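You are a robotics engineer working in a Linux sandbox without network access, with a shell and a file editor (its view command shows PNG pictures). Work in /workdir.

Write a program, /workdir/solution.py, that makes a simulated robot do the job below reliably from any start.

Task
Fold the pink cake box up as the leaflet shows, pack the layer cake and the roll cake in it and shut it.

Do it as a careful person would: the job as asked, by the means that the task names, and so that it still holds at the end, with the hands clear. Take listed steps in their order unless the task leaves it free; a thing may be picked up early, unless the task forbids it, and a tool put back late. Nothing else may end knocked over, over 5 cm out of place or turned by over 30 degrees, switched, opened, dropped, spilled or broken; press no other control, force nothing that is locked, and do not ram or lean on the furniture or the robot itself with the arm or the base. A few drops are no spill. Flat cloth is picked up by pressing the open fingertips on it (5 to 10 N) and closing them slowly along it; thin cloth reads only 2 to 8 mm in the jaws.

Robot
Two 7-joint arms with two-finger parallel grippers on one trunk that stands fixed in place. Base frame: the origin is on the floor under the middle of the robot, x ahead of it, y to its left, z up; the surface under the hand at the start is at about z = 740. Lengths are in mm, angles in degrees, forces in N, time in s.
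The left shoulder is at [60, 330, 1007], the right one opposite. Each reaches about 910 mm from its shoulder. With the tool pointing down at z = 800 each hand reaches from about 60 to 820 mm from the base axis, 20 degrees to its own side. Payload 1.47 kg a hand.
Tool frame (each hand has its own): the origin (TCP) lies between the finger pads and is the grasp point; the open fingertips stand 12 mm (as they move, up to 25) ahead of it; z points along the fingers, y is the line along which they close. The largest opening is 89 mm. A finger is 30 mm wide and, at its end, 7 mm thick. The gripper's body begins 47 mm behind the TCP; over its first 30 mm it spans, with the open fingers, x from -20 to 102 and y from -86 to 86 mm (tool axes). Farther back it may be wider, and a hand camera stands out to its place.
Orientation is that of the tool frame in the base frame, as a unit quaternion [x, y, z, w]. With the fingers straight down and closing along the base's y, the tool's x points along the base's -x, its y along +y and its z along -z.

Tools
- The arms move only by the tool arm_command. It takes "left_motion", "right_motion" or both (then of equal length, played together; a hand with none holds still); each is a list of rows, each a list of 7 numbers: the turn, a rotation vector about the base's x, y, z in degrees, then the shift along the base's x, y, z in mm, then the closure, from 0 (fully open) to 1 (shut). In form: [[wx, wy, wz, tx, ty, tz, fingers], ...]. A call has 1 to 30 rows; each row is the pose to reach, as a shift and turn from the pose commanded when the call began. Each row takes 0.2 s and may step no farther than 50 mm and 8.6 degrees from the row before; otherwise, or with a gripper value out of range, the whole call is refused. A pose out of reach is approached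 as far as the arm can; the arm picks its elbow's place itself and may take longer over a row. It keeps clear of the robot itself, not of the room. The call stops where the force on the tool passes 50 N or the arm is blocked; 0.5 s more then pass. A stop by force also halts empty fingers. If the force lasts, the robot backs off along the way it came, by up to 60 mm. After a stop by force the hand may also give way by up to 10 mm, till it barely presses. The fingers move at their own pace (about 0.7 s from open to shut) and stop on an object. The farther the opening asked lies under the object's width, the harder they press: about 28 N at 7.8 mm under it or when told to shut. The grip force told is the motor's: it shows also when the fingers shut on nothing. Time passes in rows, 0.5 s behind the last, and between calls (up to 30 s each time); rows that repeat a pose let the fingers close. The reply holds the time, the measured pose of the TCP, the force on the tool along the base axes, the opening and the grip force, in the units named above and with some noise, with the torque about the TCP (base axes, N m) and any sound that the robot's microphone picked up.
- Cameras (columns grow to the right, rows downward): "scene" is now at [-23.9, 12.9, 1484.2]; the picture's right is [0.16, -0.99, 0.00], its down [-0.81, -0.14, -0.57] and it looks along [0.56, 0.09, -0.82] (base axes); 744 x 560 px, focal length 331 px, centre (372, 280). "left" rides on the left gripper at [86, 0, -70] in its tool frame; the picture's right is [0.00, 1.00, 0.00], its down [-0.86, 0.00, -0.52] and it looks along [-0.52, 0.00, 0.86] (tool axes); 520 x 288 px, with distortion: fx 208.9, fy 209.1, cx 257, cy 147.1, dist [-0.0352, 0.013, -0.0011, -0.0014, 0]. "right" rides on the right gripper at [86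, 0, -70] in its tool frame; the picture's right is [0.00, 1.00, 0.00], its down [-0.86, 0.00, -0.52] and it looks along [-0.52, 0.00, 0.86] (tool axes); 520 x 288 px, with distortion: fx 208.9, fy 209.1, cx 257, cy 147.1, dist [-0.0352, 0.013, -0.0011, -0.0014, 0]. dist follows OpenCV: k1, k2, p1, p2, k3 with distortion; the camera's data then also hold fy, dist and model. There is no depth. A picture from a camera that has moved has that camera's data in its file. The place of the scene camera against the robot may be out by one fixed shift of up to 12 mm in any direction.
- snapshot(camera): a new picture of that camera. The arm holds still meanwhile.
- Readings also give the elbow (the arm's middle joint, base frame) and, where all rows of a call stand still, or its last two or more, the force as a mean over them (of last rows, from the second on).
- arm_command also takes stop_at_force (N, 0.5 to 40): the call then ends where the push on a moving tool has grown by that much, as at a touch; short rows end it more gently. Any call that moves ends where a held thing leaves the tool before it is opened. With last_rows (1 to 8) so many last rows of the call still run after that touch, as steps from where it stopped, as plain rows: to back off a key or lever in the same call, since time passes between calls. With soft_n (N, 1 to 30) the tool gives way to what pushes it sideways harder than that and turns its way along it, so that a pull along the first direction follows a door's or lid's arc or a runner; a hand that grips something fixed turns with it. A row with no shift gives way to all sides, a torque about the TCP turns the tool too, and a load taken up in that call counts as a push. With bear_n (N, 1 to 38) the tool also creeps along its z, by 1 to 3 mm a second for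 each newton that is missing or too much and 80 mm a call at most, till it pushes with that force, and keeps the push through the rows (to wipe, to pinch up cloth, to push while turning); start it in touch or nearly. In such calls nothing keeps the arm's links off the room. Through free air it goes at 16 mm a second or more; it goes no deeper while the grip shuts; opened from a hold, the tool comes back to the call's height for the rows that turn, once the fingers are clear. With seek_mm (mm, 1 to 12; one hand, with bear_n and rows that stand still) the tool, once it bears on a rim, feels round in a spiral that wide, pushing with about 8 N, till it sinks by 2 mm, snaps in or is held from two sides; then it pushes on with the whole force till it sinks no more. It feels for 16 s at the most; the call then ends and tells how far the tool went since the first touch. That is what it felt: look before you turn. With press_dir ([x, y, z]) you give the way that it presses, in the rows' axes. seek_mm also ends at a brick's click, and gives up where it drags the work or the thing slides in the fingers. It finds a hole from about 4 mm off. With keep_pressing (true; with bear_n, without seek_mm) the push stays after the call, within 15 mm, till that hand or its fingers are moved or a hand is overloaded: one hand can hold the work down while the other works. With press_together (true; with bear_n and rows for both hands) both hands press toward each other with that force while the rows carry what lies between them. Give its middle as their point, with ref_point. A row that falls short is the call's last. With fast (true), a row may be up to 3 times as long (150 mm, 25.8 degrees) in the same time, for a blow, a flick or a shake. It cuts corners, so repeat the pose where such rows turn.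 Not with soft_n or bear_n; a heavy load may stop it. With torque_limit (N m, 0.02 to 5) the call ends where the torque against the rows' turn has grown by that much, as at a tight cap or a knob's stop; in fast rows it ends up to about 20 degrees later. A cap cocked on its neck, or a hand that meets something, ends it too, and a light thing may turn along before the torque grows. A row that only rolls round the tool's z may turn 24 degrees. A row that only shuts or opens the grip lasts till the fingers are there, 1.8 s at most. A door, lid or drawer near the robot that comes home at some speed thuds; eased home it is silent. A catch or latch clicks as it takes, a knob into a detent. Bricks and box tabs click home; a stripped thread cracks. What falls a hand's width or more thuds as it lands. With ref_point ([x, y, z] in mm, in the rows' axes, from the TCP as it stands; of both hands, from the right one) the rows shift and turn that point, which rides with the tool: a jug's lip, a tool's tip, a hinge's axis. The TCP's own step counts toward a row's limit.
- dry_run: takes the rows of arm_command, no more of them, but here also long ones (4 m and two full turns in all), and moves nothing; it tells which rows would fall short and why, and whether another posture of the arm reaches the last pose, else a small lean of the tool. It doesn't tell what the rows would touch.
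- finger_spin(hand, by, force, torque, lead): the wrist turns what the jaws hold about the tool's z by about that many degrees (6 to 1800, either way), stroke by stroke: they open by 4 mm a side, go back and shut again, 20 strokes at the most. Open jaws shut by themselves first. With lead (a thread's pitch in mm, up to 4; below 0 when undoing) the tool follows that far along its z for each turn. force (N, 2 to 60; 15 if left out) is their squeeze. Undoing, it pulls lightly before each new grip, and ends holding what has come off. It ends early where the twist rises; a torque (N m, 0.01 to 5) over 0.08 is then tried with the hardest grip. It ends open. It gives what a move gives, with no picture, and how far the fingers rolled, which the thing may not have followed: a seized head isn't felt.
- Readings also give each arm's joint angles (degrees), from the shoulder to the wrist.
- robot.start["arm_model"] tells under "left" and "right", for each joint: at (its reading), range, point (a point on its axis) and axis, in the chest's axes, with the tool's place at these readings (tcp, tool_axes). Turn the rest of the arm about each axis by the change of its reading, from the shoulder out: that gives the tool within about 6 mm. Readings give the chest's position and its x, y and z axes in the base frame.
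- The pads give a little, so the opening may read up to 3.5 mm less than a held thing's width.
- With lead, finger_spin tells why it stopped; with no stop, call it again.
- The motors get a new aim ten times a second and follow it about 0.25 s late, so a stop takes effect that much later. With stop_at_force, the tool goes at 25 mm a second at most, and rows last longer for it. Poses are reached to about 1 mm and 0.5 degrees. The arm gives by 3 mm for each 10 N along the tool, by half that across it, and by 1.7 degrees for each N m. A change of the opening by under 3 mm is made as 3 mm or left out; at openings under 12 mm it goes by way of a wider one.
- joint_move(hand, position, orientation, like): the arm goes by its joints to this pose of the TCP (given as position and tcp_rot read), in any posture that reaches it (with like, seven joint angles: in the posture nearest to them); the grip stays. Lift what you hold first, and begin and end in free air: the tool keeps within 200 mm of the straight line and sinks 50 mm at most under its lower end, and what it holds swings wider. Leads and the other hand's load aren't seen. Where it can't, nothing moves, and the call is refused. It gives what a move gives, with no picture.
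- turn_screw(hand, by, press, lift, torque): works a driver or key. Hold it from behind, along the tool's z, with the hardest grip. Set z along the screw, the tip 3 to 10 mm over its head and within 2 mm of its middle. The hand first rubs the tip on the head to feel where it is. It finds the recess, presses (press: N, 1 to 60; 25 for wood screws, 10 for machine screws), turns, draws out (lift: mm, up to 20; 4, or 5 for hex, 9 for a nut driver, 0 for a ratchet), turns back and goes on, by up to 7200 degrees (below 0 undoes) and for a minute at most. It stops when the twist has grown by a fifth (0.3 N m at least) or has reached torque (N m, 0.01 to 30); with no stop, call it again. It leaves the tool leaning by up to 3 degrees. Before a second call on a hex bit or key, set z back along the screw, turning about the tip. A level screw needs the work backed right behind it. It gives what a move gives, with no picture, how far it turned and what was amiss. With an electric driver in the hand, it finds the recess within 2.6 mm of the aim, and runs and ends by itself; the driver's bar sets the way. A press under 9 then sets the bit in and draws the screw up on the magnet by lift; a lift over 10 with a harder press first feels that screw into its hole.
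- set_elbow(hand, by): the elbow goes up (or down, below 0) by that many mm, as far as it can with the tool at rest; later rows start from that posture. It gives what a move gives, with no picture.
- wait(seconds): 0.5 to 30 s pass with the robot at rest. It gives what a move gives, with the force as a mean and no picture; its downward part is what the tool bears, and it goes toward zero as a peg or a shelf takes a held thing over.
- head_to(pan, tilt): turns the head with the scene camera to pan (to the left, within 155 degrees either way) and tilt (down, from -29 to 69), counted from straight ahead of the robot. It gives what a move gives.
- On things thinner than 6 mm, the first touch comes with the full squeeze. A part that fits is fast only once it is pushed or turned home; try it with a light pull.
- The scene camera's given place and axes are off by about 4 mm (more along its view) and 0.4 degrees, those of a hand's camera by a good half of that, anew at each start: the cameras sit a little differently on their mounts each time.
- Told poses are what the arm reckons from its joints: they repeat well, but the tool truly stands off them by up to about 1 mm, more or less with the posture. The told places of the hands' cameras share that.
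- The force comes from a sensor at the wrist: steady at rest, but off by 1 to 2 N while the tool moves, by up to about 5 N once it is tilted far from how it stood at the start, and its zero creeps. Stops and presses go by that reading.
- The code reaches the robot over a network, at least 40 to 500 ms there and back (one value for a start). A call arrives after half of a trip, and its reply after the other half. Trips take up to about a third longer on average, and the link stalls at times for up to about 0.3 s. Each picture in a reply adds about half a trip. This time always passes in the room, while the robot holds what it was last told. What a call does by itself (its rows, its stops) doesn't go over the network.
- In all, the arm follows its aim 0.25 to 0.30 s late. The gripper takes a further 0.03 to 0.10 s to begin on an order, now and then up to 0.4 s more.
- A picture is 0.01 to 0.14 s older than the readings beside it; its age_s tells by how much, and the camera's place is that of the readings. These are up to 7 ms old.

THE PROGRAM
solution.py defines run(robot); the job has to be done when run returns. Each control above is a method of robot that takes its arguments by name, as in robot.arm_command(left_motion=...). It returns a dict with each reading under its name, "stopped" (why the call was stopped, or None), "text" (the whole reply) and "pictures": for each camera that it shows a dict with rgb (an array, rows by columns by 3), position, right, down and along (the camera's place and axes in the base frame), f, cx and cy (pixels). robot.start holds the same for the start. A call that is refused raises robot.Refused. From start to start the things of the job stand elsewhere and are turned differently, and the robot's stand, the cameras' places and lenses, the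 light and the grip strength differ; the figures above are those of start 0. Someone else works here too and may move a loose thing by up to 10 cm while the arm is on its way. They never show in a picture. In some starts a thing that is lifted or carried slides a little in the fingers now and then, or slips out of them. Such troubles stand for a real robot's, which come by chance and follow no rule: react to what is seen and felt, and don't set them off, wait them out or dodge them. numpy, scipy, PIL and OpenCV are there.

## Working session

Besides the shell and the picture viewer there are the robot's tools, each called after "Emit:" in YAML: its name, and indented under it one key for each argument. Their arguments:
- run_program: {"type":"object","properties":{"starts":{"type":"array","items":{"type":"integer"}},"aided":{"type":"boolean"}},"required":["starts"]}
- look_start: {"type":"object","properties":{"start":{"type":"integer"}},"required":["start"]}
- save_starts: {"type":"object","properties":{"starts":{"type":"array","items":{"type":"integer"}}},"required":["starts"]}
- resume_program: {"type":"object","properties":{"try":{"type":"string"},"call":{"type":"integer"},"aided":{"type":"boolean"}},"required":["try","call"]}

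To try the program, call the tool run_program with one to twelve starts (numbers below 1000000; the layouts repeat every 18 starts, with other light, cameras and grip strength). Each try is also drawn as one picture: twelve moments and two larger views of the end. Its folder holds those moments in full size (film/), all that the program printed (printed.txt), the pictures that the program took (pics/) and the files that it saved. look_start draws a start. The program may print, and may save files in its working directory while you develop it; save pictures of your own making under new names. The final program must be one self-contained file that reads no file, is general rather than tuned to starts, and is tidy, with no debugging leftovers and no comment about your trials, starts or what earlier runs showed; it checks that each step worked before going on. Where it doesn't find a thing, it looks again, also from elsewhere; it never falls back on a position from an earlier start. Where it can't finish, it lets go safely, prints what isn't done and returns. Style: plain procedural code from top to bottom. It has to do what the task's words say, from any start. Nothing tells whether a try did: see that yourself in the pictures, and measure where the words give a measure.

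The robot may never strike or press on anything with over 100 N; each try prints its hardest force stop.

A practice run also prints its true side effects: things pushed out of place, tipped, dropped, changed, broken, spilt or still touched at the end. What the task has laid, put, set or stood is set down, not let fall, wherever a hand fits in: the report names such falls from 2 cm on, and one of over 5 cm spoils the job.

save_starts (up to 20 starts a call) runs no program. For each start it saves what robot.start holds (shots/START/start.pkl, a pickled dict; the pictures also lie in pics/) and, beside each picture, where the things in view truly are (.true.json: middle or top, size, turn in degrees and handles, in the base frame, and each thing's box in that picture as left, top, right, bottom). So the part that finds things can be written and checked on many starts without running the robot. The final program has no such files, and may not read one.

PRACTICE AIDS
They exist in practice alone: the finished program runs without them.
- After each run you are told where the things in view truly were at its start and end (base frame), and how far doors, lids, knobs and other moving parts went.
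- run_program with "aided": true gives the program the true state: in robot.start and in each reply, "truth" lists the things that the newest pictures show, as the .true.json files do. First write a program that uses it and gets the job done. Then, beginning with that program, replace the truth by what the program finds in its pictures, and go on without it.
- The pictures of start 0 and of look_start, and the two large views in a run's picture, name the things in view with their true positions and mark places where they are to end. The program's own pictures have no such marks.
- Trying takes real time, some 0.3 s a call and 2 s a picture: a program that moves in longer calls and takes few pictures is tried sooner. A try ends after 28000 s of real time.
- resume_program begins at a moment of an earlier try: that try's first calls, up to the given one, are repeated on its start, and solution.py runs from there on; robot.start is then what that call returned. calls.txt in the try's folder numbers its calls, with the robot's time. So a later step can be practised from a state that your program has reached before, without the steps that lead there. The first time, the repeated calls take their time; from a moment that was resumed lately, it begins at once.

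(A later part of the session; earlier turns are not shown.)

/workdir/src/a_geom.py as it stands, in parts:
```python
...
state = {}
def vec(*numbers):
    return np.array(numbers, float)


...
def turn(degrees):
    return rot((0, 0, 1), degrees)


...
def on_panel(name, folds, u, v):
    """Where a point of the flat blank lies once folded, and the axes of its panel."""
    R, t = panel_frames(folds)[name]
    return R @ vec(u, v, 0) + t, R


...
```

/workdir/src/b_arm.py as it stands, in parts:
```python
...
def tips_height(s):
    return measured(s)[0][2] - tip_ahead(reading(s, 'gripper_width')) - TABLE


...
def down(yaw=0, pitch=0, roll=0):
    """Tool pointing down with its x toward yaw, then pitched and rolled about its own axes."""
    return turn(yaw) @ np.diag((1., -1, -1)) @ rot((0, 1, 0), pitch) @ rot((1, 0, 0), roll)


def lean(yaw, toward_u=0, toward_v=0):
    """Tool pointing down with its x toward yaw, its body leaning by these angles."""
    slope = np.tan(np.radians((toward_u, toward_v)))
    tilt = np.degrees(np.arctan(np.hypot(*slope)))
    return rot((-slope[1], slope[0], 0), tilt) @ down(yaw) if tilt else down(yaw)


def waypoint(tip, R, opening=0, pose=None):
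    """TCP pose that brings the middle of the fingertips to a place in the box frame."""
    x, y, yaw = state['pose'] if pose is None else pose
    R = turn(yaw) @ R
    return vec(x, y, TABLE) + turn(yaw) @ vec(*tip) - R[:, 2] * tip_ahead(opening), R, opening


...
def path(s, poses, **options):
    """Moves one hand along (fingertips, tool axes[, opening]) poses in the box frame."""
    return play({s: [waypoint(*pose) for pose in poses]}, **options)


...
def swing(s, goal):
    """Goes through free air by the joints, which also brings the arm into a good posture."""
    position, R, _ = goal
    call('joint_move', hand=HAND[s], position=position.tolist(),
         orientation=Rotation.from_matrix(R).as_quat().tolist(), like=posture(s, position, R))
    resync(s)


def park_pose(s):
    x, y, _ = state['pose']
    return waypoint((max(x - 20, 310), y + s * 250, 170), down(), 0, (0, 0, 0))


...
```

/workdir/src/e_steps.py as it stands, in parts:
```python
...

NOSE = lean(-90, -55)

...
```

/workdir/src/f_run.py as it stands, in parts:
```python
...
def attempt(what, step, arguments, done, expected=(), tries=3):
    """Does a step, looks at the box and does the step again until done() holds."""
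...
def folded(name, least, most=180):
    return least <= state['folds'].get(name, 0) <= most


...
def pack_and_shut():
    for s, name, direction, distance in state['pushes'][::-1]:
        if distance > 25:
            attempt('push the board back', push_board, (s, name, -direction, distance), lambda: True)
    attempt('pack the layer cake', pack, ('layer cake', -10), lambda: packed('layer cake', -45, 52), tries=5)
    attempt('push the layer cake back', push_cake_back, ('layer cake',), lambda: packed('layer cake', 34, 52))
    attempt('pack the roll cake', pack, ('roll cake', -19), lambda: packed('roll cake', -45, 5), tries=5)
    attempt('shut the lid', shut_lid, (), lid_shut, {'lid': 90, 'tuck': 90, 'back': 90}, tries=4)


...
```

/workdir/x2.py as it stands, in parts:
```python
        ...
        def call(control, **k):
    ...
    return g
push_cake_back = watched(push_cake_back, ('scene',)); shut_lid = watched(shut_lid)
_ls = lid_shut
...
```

```bash
cd /workdir && sed -n '20,62p' runs/080_start8/dev.txt | cut -c1-170; ls runs/080_start8/pics | wc -l; ls runs/080_start8/pics | sed -n '1,400p' | grep png | tr '\n' ' ' | cut -c1-1500
```

```text
789.9 front=90 RW=96 LW=98 tuck=47 lid=-1 back=90 box[436.0, 2.0] -2
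791.9 l[-75, 0, 33] F[0, -1, 0] front=90 back=90 lid=-1 RW=96 LW=98 tuck=47 box[436.0, 2.0] -2
794.9 l[-62, -1, 32] F[-1, -1, 0] front=90 back=90 lid=-1 RW=96 LW=98 tuck=47 box[436.0, 1.0] -2
800.9 r[40, 0, 83] F[1, 0, 2] front=90 lid=56 tuck=46 back=91 RW=96 LW=98 box[437.0, 1.0] -2
807.9 l[-55, -1, 71] F[-2, -1, 0] tuck=85 lid=65 front=90 back=91 RW=96 LW=98 box[455.0, 1.0] -2
811.0 l[-62, -1, 71] F[0, -1, 0] r[36, -1, 71] F[1, 0, 1] tuck=48 lid=78 front=90 back=91 RW=96 box[455.0, 1.0] -2
812.8 l[-99, 25, 46] F[0, -1, 0] lid=78 tuck=48 back=91 front=90 RW=96 box[455.0, 1.0] -2
816.0 r[4, 0, 61] F[0, 0, 2] lid=88 tuck=38 front=91 box[455.0, 1.0] -2
817.8 r[-3, 0, 61] F[3, 0, 6] lid=88 tuck=38 front=91
834.0 lid=88 tuck=38 front=91
837.1 r[83, 0, 38] F[1, 0, 2] front=91 tuck=38 lid=54 back=90 LW=98 box[420.0, 0.0] 1
838.7 l[-77, 25, 45] F[-1, -1, 0] back=90 front=91 tuck=38 lid=54 LW=98 box[427.0, -1.0] 0
842.4 l[-68, 25, 44] F[-1, -1, 0] back=90 front=91 lid=54 tuck=38 LW=98 box[435.0, -3.0] -2
844.6 l[-121, 61, 169] F[0, -1, 0] back=90 lid=54 tuck=38 LW=98 front=91 box[435.0, -3.0] -2
847.6 lid=54 LW=98 front=91 tuck=38 back=90 box[435.0, -3.0] -2
849.7 r[95, 0, 130] F[0, 0, 0] lid=54 back=90 LW=98 tuck=38 front=91 box[435.0, -3.0] -2
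 852 shut the lid [435.  -3.  -2.] err [-0.7 -1.3 -0.1] lid=54/91 tuck=38/80 back=90/90
 859 shut the lid [435.  -3.  -2.] err [-2.  -1.3 -0.1] 
   side view: lid 54.6 tuck 55.0 False 53.9 53.9 38.0
863.5 tuck=38 front=91 LW=98 lid=54 back=90 box[435.0, -3.0] -2
865.5 l[-75, 1, 32] F[0, -1, 0] front=91 tuck=38 lid=54 LW=98 back=90 RW=96 box[435.0, -3.0] -2
867.7 l[-63, 1, 32] F[-2, -1, -1] front=91 tuck=38 lid=54 RW=96 LW=98 back=90 box[436.0, -3.0] -2
873.7 r[41, 0, 83] F[0, 1, 0] front=91 lid=58 tuck=38 back=90 RW=96 LW=98 box[437.0, -3.0] -2
880.7 l[-55, 1, 72] F[-2, -1, 0] tuck=61 lid=76 front=91 back=90 RW=96 LW=98 box[459.0, -2.0] -2
883.8 l[-61, 0, 71] F[0, -1, 0] r[35, 0, 71] F[0, 0, 1] lid=79 tuck=48 front=91 back=91 RW=96 box[459.0, -2.0] -2
885.6 l[-99, 26, 46] F[0, -1, 0] lid=79 tuck=48 back=91 front=91 RW=96 box[459.0, -2.0] -2
888.8 r[4, 0, 61] F[0, -1, 2] lid=88 tuck=38 front=91 box[459.0, -2.0] -2
890.7 r[-3, 0, 61] F[3, 0, 5] lid=88 tuck=38 front=91
906.8 lid=88 tuck=38 front=91
   [stop] shut the lid stopped in row 9 (right hand): the force on the tool passed its limit at 50 N (the readings are from after the
909.8 r[98, 0, 58] F[0, 0, 1] lid=57 front=91 tuck=38 back=91 LW=98 box[458.0, -2.0] -2
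Trouble while trying to shut the lid: stopped in row 9 (right hand): the force on the tool passed its limit at 50 N (the readings are from after the stop); the commanded 
 922 shut the lid [458.  -2.  -2.] err [-1.6 -1.9 -0.1] lid=nan/90 tuck=nan/82 back=nan/90
 928 shut the lid [458.  -2.  -2.] err [-3.1 -1.9 -0.3] 
   side view: lid 57.9 tuck 55.0 False 56.7 56.7 38.0
933.2 tuck=38 front=91 LW=98 lid=57 back=91 box[458.0, -2.0] -2
935.2 l[-76, 0, 32] F[0, -2, 0] front=91 tuck=38 lid=57 LW=98 back=91 RW=96 box[458.0, -2.0] -2
937.4 l[-63, 0, 32] F[-2, -1, 0] front=91 tuck=38 lid=57 RW=96 LW=98 back=91 box[458.0, -2.0] -2
944.6 r[42, 0, 82] F[0, 0, 0] front=91 lid=57 back=91 tuck=38 RW=96 LW=98 box[458.0, -2.0] -2
951.6 l[-55, 1, 71] F[-1, -1, 0] tuck=60 lid=77 front=91 back=90 RW=96 LW=98 box[480.0, -1.0] -2
954.6 l[-62, 0, 71] F[0, -1, 0] r[37, 1, 71] F[0, 0, 0] tuck=48 lid=79 front=91 back=90 RW=96 box[480.0, -1.0] -2
956.4 l[-100, 26, 46] F[0, -1, 0] lid=78 tuck=48 back=91 front=91 RW=96 box[480.0, -1.0] -2
959.6 r[5, 1, 61] F[0, -1, 2] lid=88 tuck=38 front=91 box[480.0, -1.0] -2
300
295_scene.png 296_scene.png 298_scene.png 300_scene.png 302_scene.png 304_scene.png 306_scene.png 308_scene.png 310_scene.png 312_scene.png 314_scene.png 316_scene.png 317_scene.png 320_scene.png 322_right.png 324_right.png 331_scene.png 332_right.png 339_scene.png 340_scene.png 342_scene.png 343_left.png 345_scene.png 346_left.png 348_scene.png 349_left.png 351_scene.png 352_left.png 354_scene.png 355_left.png 357_scene.png 358_left.png 360_scene.png 361_left.png 363_scene.png 364_left.png 366_scene.png 367_left.png 369_scene.png 370_left.png 372_scene.png 373_left.png 375_scene.png 376_left.png 378_scene.png 379_left.png 381_scene.png 382_left.png 384_scene.png 385_left.png 387_scene.png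 388_left.png 390_scene.png 392_left.png 394_scene.png 396_scene.png 397_left.png 399_scene.png 400_left.png 402_scene.png 403_left.png 405_scene.png 406_left.png 408_scene.png 409_left.png 411_scene.png 412_left.png 414_scene.png 415_left.png 417_scene.png 418_left.png 420_scene.png 421_left.png 423_scene.png 424_left.png 426_scene.png 427_left.png 436_scene.png 438_left.png 440_scene.png 442_scene.png 443_left.png 445_scene.png 446_left.png 448_scene.png 449_left.png 451_scene.png 452_left.png 454_scene.png 455_left.png 457_scene.png 458_left.png 460_scene.png 461_left.png 463_scene.png 464_left.png 466_scene.png 467_left.png 469_scene.png 470_left.png 472_scene.png 473_left.png 475_scene.png 476_left.png 478_scene.png 479_left.png 481_scene.png 482_left.png 484_scene.png 485_left.png 487_
```

```bash
cd /workdir && python3 - <<'EOF'
p='src/e_steps.py'; t=open(p).read()
a=t.index("NOSE = lean(-90, -55)")
t=t[:a]+'''def from_front(u, h, opening=0):
    """Jaws that slant down from the front, one finger over the other, with the lower fingertip's pad at (u, h)."""
    R = lean(-90, -55)
    return vec(u, 0, h) - R[:, 1] * opening / 2, R, opening


def bend_lid():
    """Bends the lid down so that it stays half shut, while the left hand stops the box from sliding."""
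    def on_lid(angle):
        point, axes = on_panel('lid', {'back': 90, 'lid': angle}, 121.5 + np.interp(angle, (10, 55), (95, 60)), 0)
        return point - axes[:, 2] + (15.5, 0, 0), down()
    path(1, [from_front(-100, 40), from_front(-70, 32)])
    path(-1, [((105, -170, 165), down()), ((105, 0, 160), down())] + [on_lid(t) for t in (*range(-10, 71, 5), 50, 30)])


def stand_behind():
    """Sets the right fingers behind the box and nudges it, after which it stands exactly at their tips."""
    path(-1, [((100, 0, 130), down()), ((95, 0, 35), down()), ((86, 0, 35), down())], mm=25)
    path(-1, [((75.6, 0, 35), down())], mm=3)
    state['pose'] = state['pose'] - 4 * turn(state['pose'][2])[:, 0]


def tuck_in():
    """The lower finger swings the tuck flap in and guides it past the front wall as the upper one lowers the lid."""
    def on_tuck(angle):
        point = on_panel('tuck', {'back': 90, 'lid': 50, 'tuck': angle}, 245.7 + np.interp(angle, (40, 90), (36, 45)), 0)[0]
        return from_front(point[0], point[2], 54)
    path(1, [from_front(-130, 60), from_front(-130, 180, 54), on_tuck(0)])
    for a in (40, 55, 70, 85, 100, 112):
        path(1, [on_tuck(t) for t in range(a - 15 if a > 40 else 0, a + 1, 3)], mm=4)
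    path(1, [from_front(-45.5, 96, 49), from_front(-45.5, 96, 44), from_front(-50.5, 76.5, 44)], mm=4)
    path(1, [from_front(np.interp(opening, (15, 31), (-58, -51)), 76.5, opening) for opening in range(39, 26, -4)], mm=1.5)
    path(1, [from_front(np.interp(opening, (15, 31), (-58, -51)), 76.5, opening) for opening in range(23, 14, -4)], mm=1.5)
    path(1, [from_front(-64, 69, 24), from_front(-70, 60, 34), from_front(-72, 42, 38)], mm=4)


def press_lid():
    """Presses the lid home, and the front wall upright again where the tuck flap has pushed it out."""
    path(1, [from_front(-80, 85, 42)])
    path(1, [from_front(-72, 55, 42), from_front(-72, 18, 42)], stop_at_force=6)
    if tips_height(1) > 62:
        raise RuntimeError('the lid does not go down')
    path(1, [from_front(-70, 26, 38), from_front(-67, 31, 33), from_front(-64, 35, 28)], mm=3)
    call('wait', seconds=15)


def shut_lid():
    """Tucks the flap in, or presses the lid home if it is in."""
    swing(1, waypoint(*from_front(-130, 110)))
    if not folded('lid', 35):
        bend_lid()
    stand_behind()
    (press_lid if folded('lid', 66) else tuck_in)()
    path(1, [from_front(-80, 45, 50), from_front(-140, 110, 50)])
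    path(-1, [((95, 0, 35), down()), ((100, 0, 150), down())])
    swing(1, park_pose(1))
'''
open(p,'w').write(t)
p='src/f_run.py'; t=open(p).read()
t=t.replace("""    attempt('shut the lid', shut_lid, (), lid_shut, {'lid': 90, 'tuck': 90, 'back': 90}, tries=4)""","""    attempt('shut the lid', shut_lid, (), lid_shut, {'lid': 85, 'tuck': 90, 'back': 90}, tries=3)""")
open(p,'w').write(t)
EOF
sed -i "s/push_cake_back = watched(push_cake_back, ('scene',)); //" x2.py; python3 rs.py 076_start8 'push the layer cake back' '' x2.py
```

```text
call 250 t 708.9 after pack the layer cake
```

Emit:
resume_program:
  try: "076_start8"
  call: 250
  aided: true

```text
start 8: the program ran to its end; ended at 981 s after 221 calls; force stops 0; side effects: none; picture: runs/081_start8/film.png
truly, at the start (base frame, mm): pink cake box middle [504.0, -22.0, 741.0], turned -111.0 degrees; layer cake middle [657.0, 383.0, 769.0], turned -27.0 degrees; pink cake box inside top [507.0, -23.0, 742.0], turned -111.0 degrees; roll cake middle [612.0, -313.0, 769.0], turned -51.0 degrees; pink cake box left front ear middle [461.0, 124.0, 741.0], turned to -0.0 degrees (shut 90.0, open 0.0); pink cake box front wall middle [417.0, 11.0, 741.0], turned to 0.0 degrees (shut 90.0, open 0.0); pink cake box left outer wall middle [548.0, 95.0, 741.0], turned to 0.0 degrees (shut 90.0, open 0.0); pink cake box left wall top middle [559.0, 124.0, 741.0], turned to 0.0 degrees (shut 90.0, open 0.0); pink cake box left inner wall middle [570.0, 153.0, 741.0], turned to 0.0 degrees (shut 90.0, open 0.0); pink cake box right front ear middle [375.0, -104.0, 741.0], turned to -0.0 degrees (shut 90.0, open 0.0); pink cake box left back ear middle [632.0, 60.0, 741.0], turned to 0.0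 degrees (shut 90.0, open 0.0); pink cake box right outer wall middle [459.0, -139.0, 741.0], turned to 0.0 degrees (shut 90.0, open 0.0); pink cake box back wall middle [590.0, -55.0, 741.0], turned to -0.0 degrees (shut 90.0, open 0.0); pink cake box right wall top middle [448.0, -168.0, 741.0], turned to 0.0 degrees (shut 90.0, open 0.0)
truly, at the end (base frame, mm): pink cake box right wall top middle [415.0, -93.0, 799.0], turned to 89.6 degrees (shut 90.0, open 0.0); red work board middle [612.0, -313.0, 746.0], turned -51.0 degrees; pink cake box left wall top middle [423.0, 94.0, 799.0], turned to 88.5 degrees (shut 90.0, open 0.0); pink cake box left lid wing middle [418.0, 85.0, 796.0], turned to 97.9 degrees (shut 90.0, open 0.0); pink cake box right outer wall middle [415.0, -95.0, 770.0], turned to 89.5 degrees (shut 90.0, open 0.0); pink cake box left outer wall middle [423.0, 96.0, 770.0], turned to 89.5 degrees (shut 90.0, open 0.0); pink cake box right inner wall middle [415.0, -90.0, 770.0], turned to 89.7 degrees (shut 90.0, open 0.0); black work board middle [657.0, 383.0, 746.0], turned -27.0 degrees
truly, parts that move: pink cake box left front ear turns from 90 (shut) to 0 (open) degrees: -0 at the start, -0 to 89.6 on the way, 89.6 at the end; pink cake box front wall turns from 90 (shut) to 0 (open) degrees: 0 at the start, 0 to 90.9 on the way, 89.9 at the end; pink cake box left outer wall turns from 90 (shut) to 0 (open) degrees: 0 at the start, 0 to 89.5 on the way, 89.5 at the end; pink cake box left wall top turns from 90 (shut) to 0 (open) degrees: 0 at the start, 0 to 88.5 on the way, 88.5 at the end; pink cake box left inner wall turns from 90 (shut) to 0 (open) degrees: 0 at the start, 0 to 90.9 on the way, 90.8 at the end; pink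 cake box right front ear turns from 90 (shut) to 0 (open) degrees: -0 at the start, -0 to 90 on the way, 89.6 at the end; pink cake box left back ear turns from 90 (shut) to 0 (open) degrees: 0 at the start, 0 to 0 on the way, 0 at the end; pink cake box right outer wall turns from 90 (shut) to 0 (open) degrees: 0 at the start, 0 to 90.4 on the way, 89.5 at the end
 back=90 front=90 lid=62 RW=96 box[426.0, 0.0] -4
890.3 l[-55, -1, 83] F[-2, 0, 1] tuck=113 back=90 front=90 lid=62 RW=96 LW=98 box[426.0, 0.0] -4
893.2 l[-64, -1, 58] F[-3, 0, 1] back=90 tuck=114 front=90 lid=70 RW=96 LW=98 box[426.0, 0.0] -4
895.4 l[-126, -1, 130] F[0, -1, 0] back=91 lid=40 tuck=68 RW=96 front=90 LW=98 box[425.0, 0.0] -4
897.5 r[100, 0, 149] F[0, 0, -1] tuck=68 lid=40 front=90 back=91 RW=96 LW=98 box[425.0, 0.0] -4
900.4 lid=40 tuck=68 back=91 RW=96 LW=98 front=90 box[425.0, 0.0] -4
 903 shut the lid [425.   0.  -4.] err [-2.6 -0.9  1.2] lid=40/85 tuck=68/90 back=91/88
 909 shut the lid [425.   0.  -4.] err [-2.6 -1.1  1.1] 
   side view: lid 43.6 tuck 55.0 False 40.3 40.3 68.1
914.2 tuck=68 front=90 lid=40 LW=98 RW=96 box[425.0, 0.0] -4
918.8 r[86, 1, 35] F[0, 0, 0] back=91 lid=40 tuck=68 LW=98 RW=96 front=90 box[425.0, 0.0] -4
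920.9 r[76, 1, 35] F[0, 0, 0] back=91 lid=40 tuck=68 RW=96 LW=98 front=90 box[419.0, 1.0] -3
924.5 l[-44, -1, 184] F[0, -1, 0] back=91 tuck=68 lid=40 RW=96 LW=98 front=90 box[419.0, 1.0] -3
928.5 l[-53, -1, 161] F[0, -1, 0] back=91 tuck=68 lid=40 RW=96 front=90 box[419.0, 1.0] -3
930.9 l[-54, -1, 151] F[0, -1, 0] back=91 tuck=68 lid=40 RW=96 front=90 LW=98 box[419.0, 1.0] -3
933.4 l[-53, -1, 140] F[0, -1, 0] tuck=68 back=91 lid=40 RW=96 LW=98 front=90 box[419.0, 1.0] -3
935.8 l[-48, -1, 129] F[0, -1, 0] tuck=68 back=91 lid=40 front=90 RW=96 LW=98 box[419.0, 1.0] -3
938.2 l[-40, -1, 122] F[-3, 0, 3] tuck=97 back=90 lid=41 front=90 RW=96 LW=98 box[419.0, 1.0] -3
940.6 l[-34, -2, 122] F[-8, 2, 8] tuck=114 back=88 lid=41 front=90 RW=96 LW=98 box[420.0, 0.0] -3
943.4 l[-42, -2, 95] F[-4, -1, 2] tuck=107 back=90 lid=63 front=90 RW=96 LW=98 box[420.0, 0.0] -3
946.5 l[-48, -1, 87] F[-4, -2, 2] tuck=104 back=90 front=90 lid=70 RW=96 box[420.0, 0.0] -3
949.5 l[-55, -1, 82] F[-3, -1, 1] tuck=101 back=90 front=90 lid=72 RW=96 box[420.0, 0.0] -3
952.5 l[-64, -1, 58] F[-4, 0, 2] tuck=98 back=90 front=90 lid=79 RW=96 box[420.0, 0.0] -3
954.5 l[-126, 0, 130] F[0, -1, 0] back=90 lid=74 tuck=101 RW=96 front=90 box[419.0, 0.0] -3
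956.5 r[100, 1, 150] F[0, 0, -1] tuck=101 lid=74 front=90 back=90 RW=96 box[419.0, 0.0] -3
959.5 lid=74 back=90 RW=96 tuck=101 front=90 LW=98 box[419.0, 0.0] -3
 963 shut the lid [425.   0.  -4.] err [-8.8 -2.4  1.6] lid=74/85 tuck=101/90 back=90/88
 969 shut the lid [425.   0.  -4.] err [-8.8 -2.4  1.6] 
   side view: lid 76.7 tuck 90.0 False 73.6 73.6 100.6
FAILED shut the lid it did not work in 3 tries
```

```bash
cd /workdir && sed -n '8,62p' runs/081_start8/dev.txt | cut -c1-150
```

```text
      right roll  [ 363. -217.  782.  -93.] err [-0.9  0.4  0.6  0.9]
 784 pack the roll cake [438.   1.  -4.] err [-3.6 -1.8  1.2] 
      scene roll  [415.  -1. 741. -93.] err [ 5.4 -2.8  1.   4. ]
787.8 front=91 RW=96 LW=98 tuck=47 lid=-1 box[438.0, 1.0] -4
790.4 l[-70, -1, 32] F[0, -1, 0] front=91 back=90 lid=-1 RW=96 LW=98 tuck=47 box[438.0, 1.0] -4
797.3 r[40, 1, 128] F[0, 0, 0] front=91 lid=29 tuck=42 LW=98 RW=96 back=91 box[438.0, 1.0] -4
800.2 r[86, 1, 35] F[0, 0, 0] front=91 back=91 lid=29 LW=98 RW=96 tuck=42 box[438.0, 1.0] -4
802.2 r[77, 0, 35] F[2, 0, 1] front=91 back=91 lid=29 LW=98 RW=96 tuck=42 box[432.0, 1.0] -4
805.1 l[-43, -1, 184] F[0, -1, 0] back=91 tuck=42 lid=29 LW=98 RW=96 front=91 box[432.0, 1.0] -4
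809.2 l[-52, -1, 162] F[0, -1, 0] back=91 tuck=42 lid=29 LW=98 RW=96 front=91 box[432.0, 1.0] -4
811.6 l[-53, -1, 151] F[0, -1, 1] back=91 tuck=48 lid=30 LW=98 RW=96 front=91 box[432.0, 1.0] -4
814.0 l[-52, -1, 140] F[-1, 0, 1] back=91 tuck=58 lid=33 LW=98 RW=96 front=91 box[432.0, 1.0] -4
816.4 l[-48, -1, 130] F[-2, -1, 1] back=90 tuck=79 lid=33 front=91 LW=98 RW=96 box[432.0, 1.0] -4
818.8 l[-38, -1, 123] F[-2, -1, 2] back=90 tuck=101 lid=31 front=91 RW=96 LW=98 box[432.0, 1.0] -4
821.2 l[-31, -1, 120] F[-4, 0, 5] back=90 tuck=114 lid=30 front=91 RW=96 LW=98 box[432.0, 1.0] -4
824.0 l[-40, -1, 96] F[-5, -2, 4] tuck=114 back=90 lid=53 front=91 RW=96 LW=98 box[432.0, 0.0] -3
827.3 l[-46, -1, 88] F[-5, 0, 3] tuck=114 back=90 front=91 lid=60 RW=96 LW=98 box[432.0, 0.0] -3
830.2 l[-54, -1, 83] F[-3, -1, 2] tuck=114 back=90 front=91 lid=60 RW=96 LW=98 box[432.0, 0.0] -3
833.3 l[-62, -1, 58] F[-3, 0, 1] tuck=114 back=90 front=90 lid=68 RW=96 LW=98 box[432.0, 0.0] -3
835.5 l[-125, -1, 131] F[0, -1, 0] back=91 lid=38 tuck=68 LW=98 RW=96 front=90 box[431.0, 0.0] -3
837.6 r[101, 0, 150] F[0, 0, 0] lid=38 tuck=68 front=90 back=91 LW=98 RW=96 box[431.0, 0.0] -3
840.6 lid=38 tuck=68 back=91 LW=98 RW=96 front=90 box[431.0, 0.0] -3
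 843 shut the lid [431.   0.  -3.] err [-3.4 -0.7  0.3] lid=38/84 tuck=68/90 back=91/87
 849 shut the lid [431.   0.  -3.] err [-3.1 -1.5 -0.1] 
   side view: lid 43.6 tuck 55.0 False 38.2 38.2 68.0
854.6 tuck=68 front=90 lid=38 LW=98 RW=96 box[431.0, 0.0] -3
859.0 r[86, 1, 35] F[0, 0, 0] back=91 lid=38 tuck=68 RW=96 LW=98 front=90 box[431.0, 0.0] -3
861.0 r[76, 1, 35] F[1, 0, 0] back=91 lid=38 tuck=68 LW=98 RW=96 front=90 box[426.0, 1.0] -4
864.5 l[-45, -1, 184] F[0, -1, 0] back=91 tuck=68 lid=38 LW=98 RW=96 front=90 box[425.0, 1.0] -4
868.5 l[-53, -1, 161] F[0, -1, 0] back=91 tuck=68 lid=38 RW=96 front=90 LW=98 box[425.0, 1.0] -4
871.0 l[-54, -1, 151] F[0, -1, 0] back=91 tuck=68 lid=38 LW=98 RW=96 front=90 box[425.0, 1.0] -4
873.4 l[-53, -1, 140] F[0, -1, 0] tuck=68 back=91 lid=38 LW=98 RW=96 front=90 box[425.0, 1.0] -4
875.8 l[-48, -1, 129] F[0, -1, 0] tuck=68 back=91 lid=38 front=90 RW=96 LW=98 box[425.0, 1.0] -4
878.2 l[-40, -2, 122] F[-2, -1, 2] tuck=100 back=90 lid=38 front=90 RW=96 LW=98 box[425.0, 1.0] -4
880.6 l[-33, -1, 121] F[-6, 1, 7] tuck=114 back=89 lid=37 front=90 RW=96 LW=98 box[425.0, 0.0] -4
883.9 l[-41, -2, 95] F[-5, -1, 3] tuck=107 back=89 lid=61 front=90 RW=96 LW=98 box[426.0, 0.0] -4
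887.3 l[-47, -1, 88] F[-5, 0, 2] tuck=111 back=90 front=90 lid=62 RW=96 box[426.0, 0.0] -4
890.3 l[-55, -1, 83] F[-2, 0, 1] tuck=113 back=90 front=90 lid=62 RW=96 LW=98 box[426.0, 0.0] -4
893.2 l[-64, -1, 58] F[-3, 0, 1] back=90 tuck=114 front=90 lid=70 RW=96 LW=98 box[426.0, 0.0] -4
895.4 l[-126, -1, 130] F[0, -1, 0] back=91 lid=40 tuck=68 RW=96 front=90 LW=98 box[425.0, 0.0] -4
897.5 r[100, 0, 149] F[0, 0, -1] tuck=68 lid=40 front=90 back=91 RW=96 LW=98 box[425.0, 0.0] -4
900.4 lid=40 tuck=68 back=91 RW=96 LW=98 front=90 box[425.0, 0.0] -4
 903 shut the lid [425.   0.  -4.] err [-2.6 -0.9  1.2] lid=40/85 tuck=68/90 back=91/88
 909 shut the lid [425.   0.  -4.] err [-2.6 -1.1  1.1] 
   side view: lid 43.6 tuck 55.0 False 40.3 40.3 68.1
914.2 tuck=68 front=90 lid=40 LW=98 RW=96 box[425.0, 0.0] -4
918.8 r[86, 1, 35] F[0, 0, 0] back=91 lid=40 tuck=68 LW=98 RW=96 front=90 box[425.0, 0.0] -4
920.9 r[76, 1, 35] F[0, 0, 0] back=91 lid=40 tuck=68 RW=96 LW=98 front=90 box[419.0, 1.0] -3
924.5 l[-44, -1, 184] F[0, -1, 0] back=91 tuck=68 lid=40 RW=96 LW=98 front=90 box[419.0, 1.0] -3
928.5 l[-53, -1, 161] F[0, -1, 0] back=91 tuck=68 lid=40 RW=96 front=90 box[419.0, 1.0] -3
930.9 l[-54, -1, 151] F[0, -1, 0] back=91 tuck=68 lid=40 RW=96 front=90 LW=98 box[419.0, 1.0] -3
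933.4 l[-53, -1, 140] F[0, -1, 0] tuck=68 back=91 lid=40 RW=96 LW=98 front=90 box[419.0, 1.0] -3
935.8 l[-48, -1, 129] F[0, -1, 0] tuck=68 back=91 lid=40 front=90 RW=96 LW=98 box[419.0, 1.0] -3
938.2 l[-40, -1, 122] F[-3, 0, 3] tuck=97 back=90 lid=41 front=90 RW=96 LW=98 box[419.0, 1.0] -3
940.6 l[-34, -2, 122] F[-8, 2, 8] tuck=114 back=88 lid=41 front=90 RW=96 LW=98 box[420.0, 0.0] -3
```

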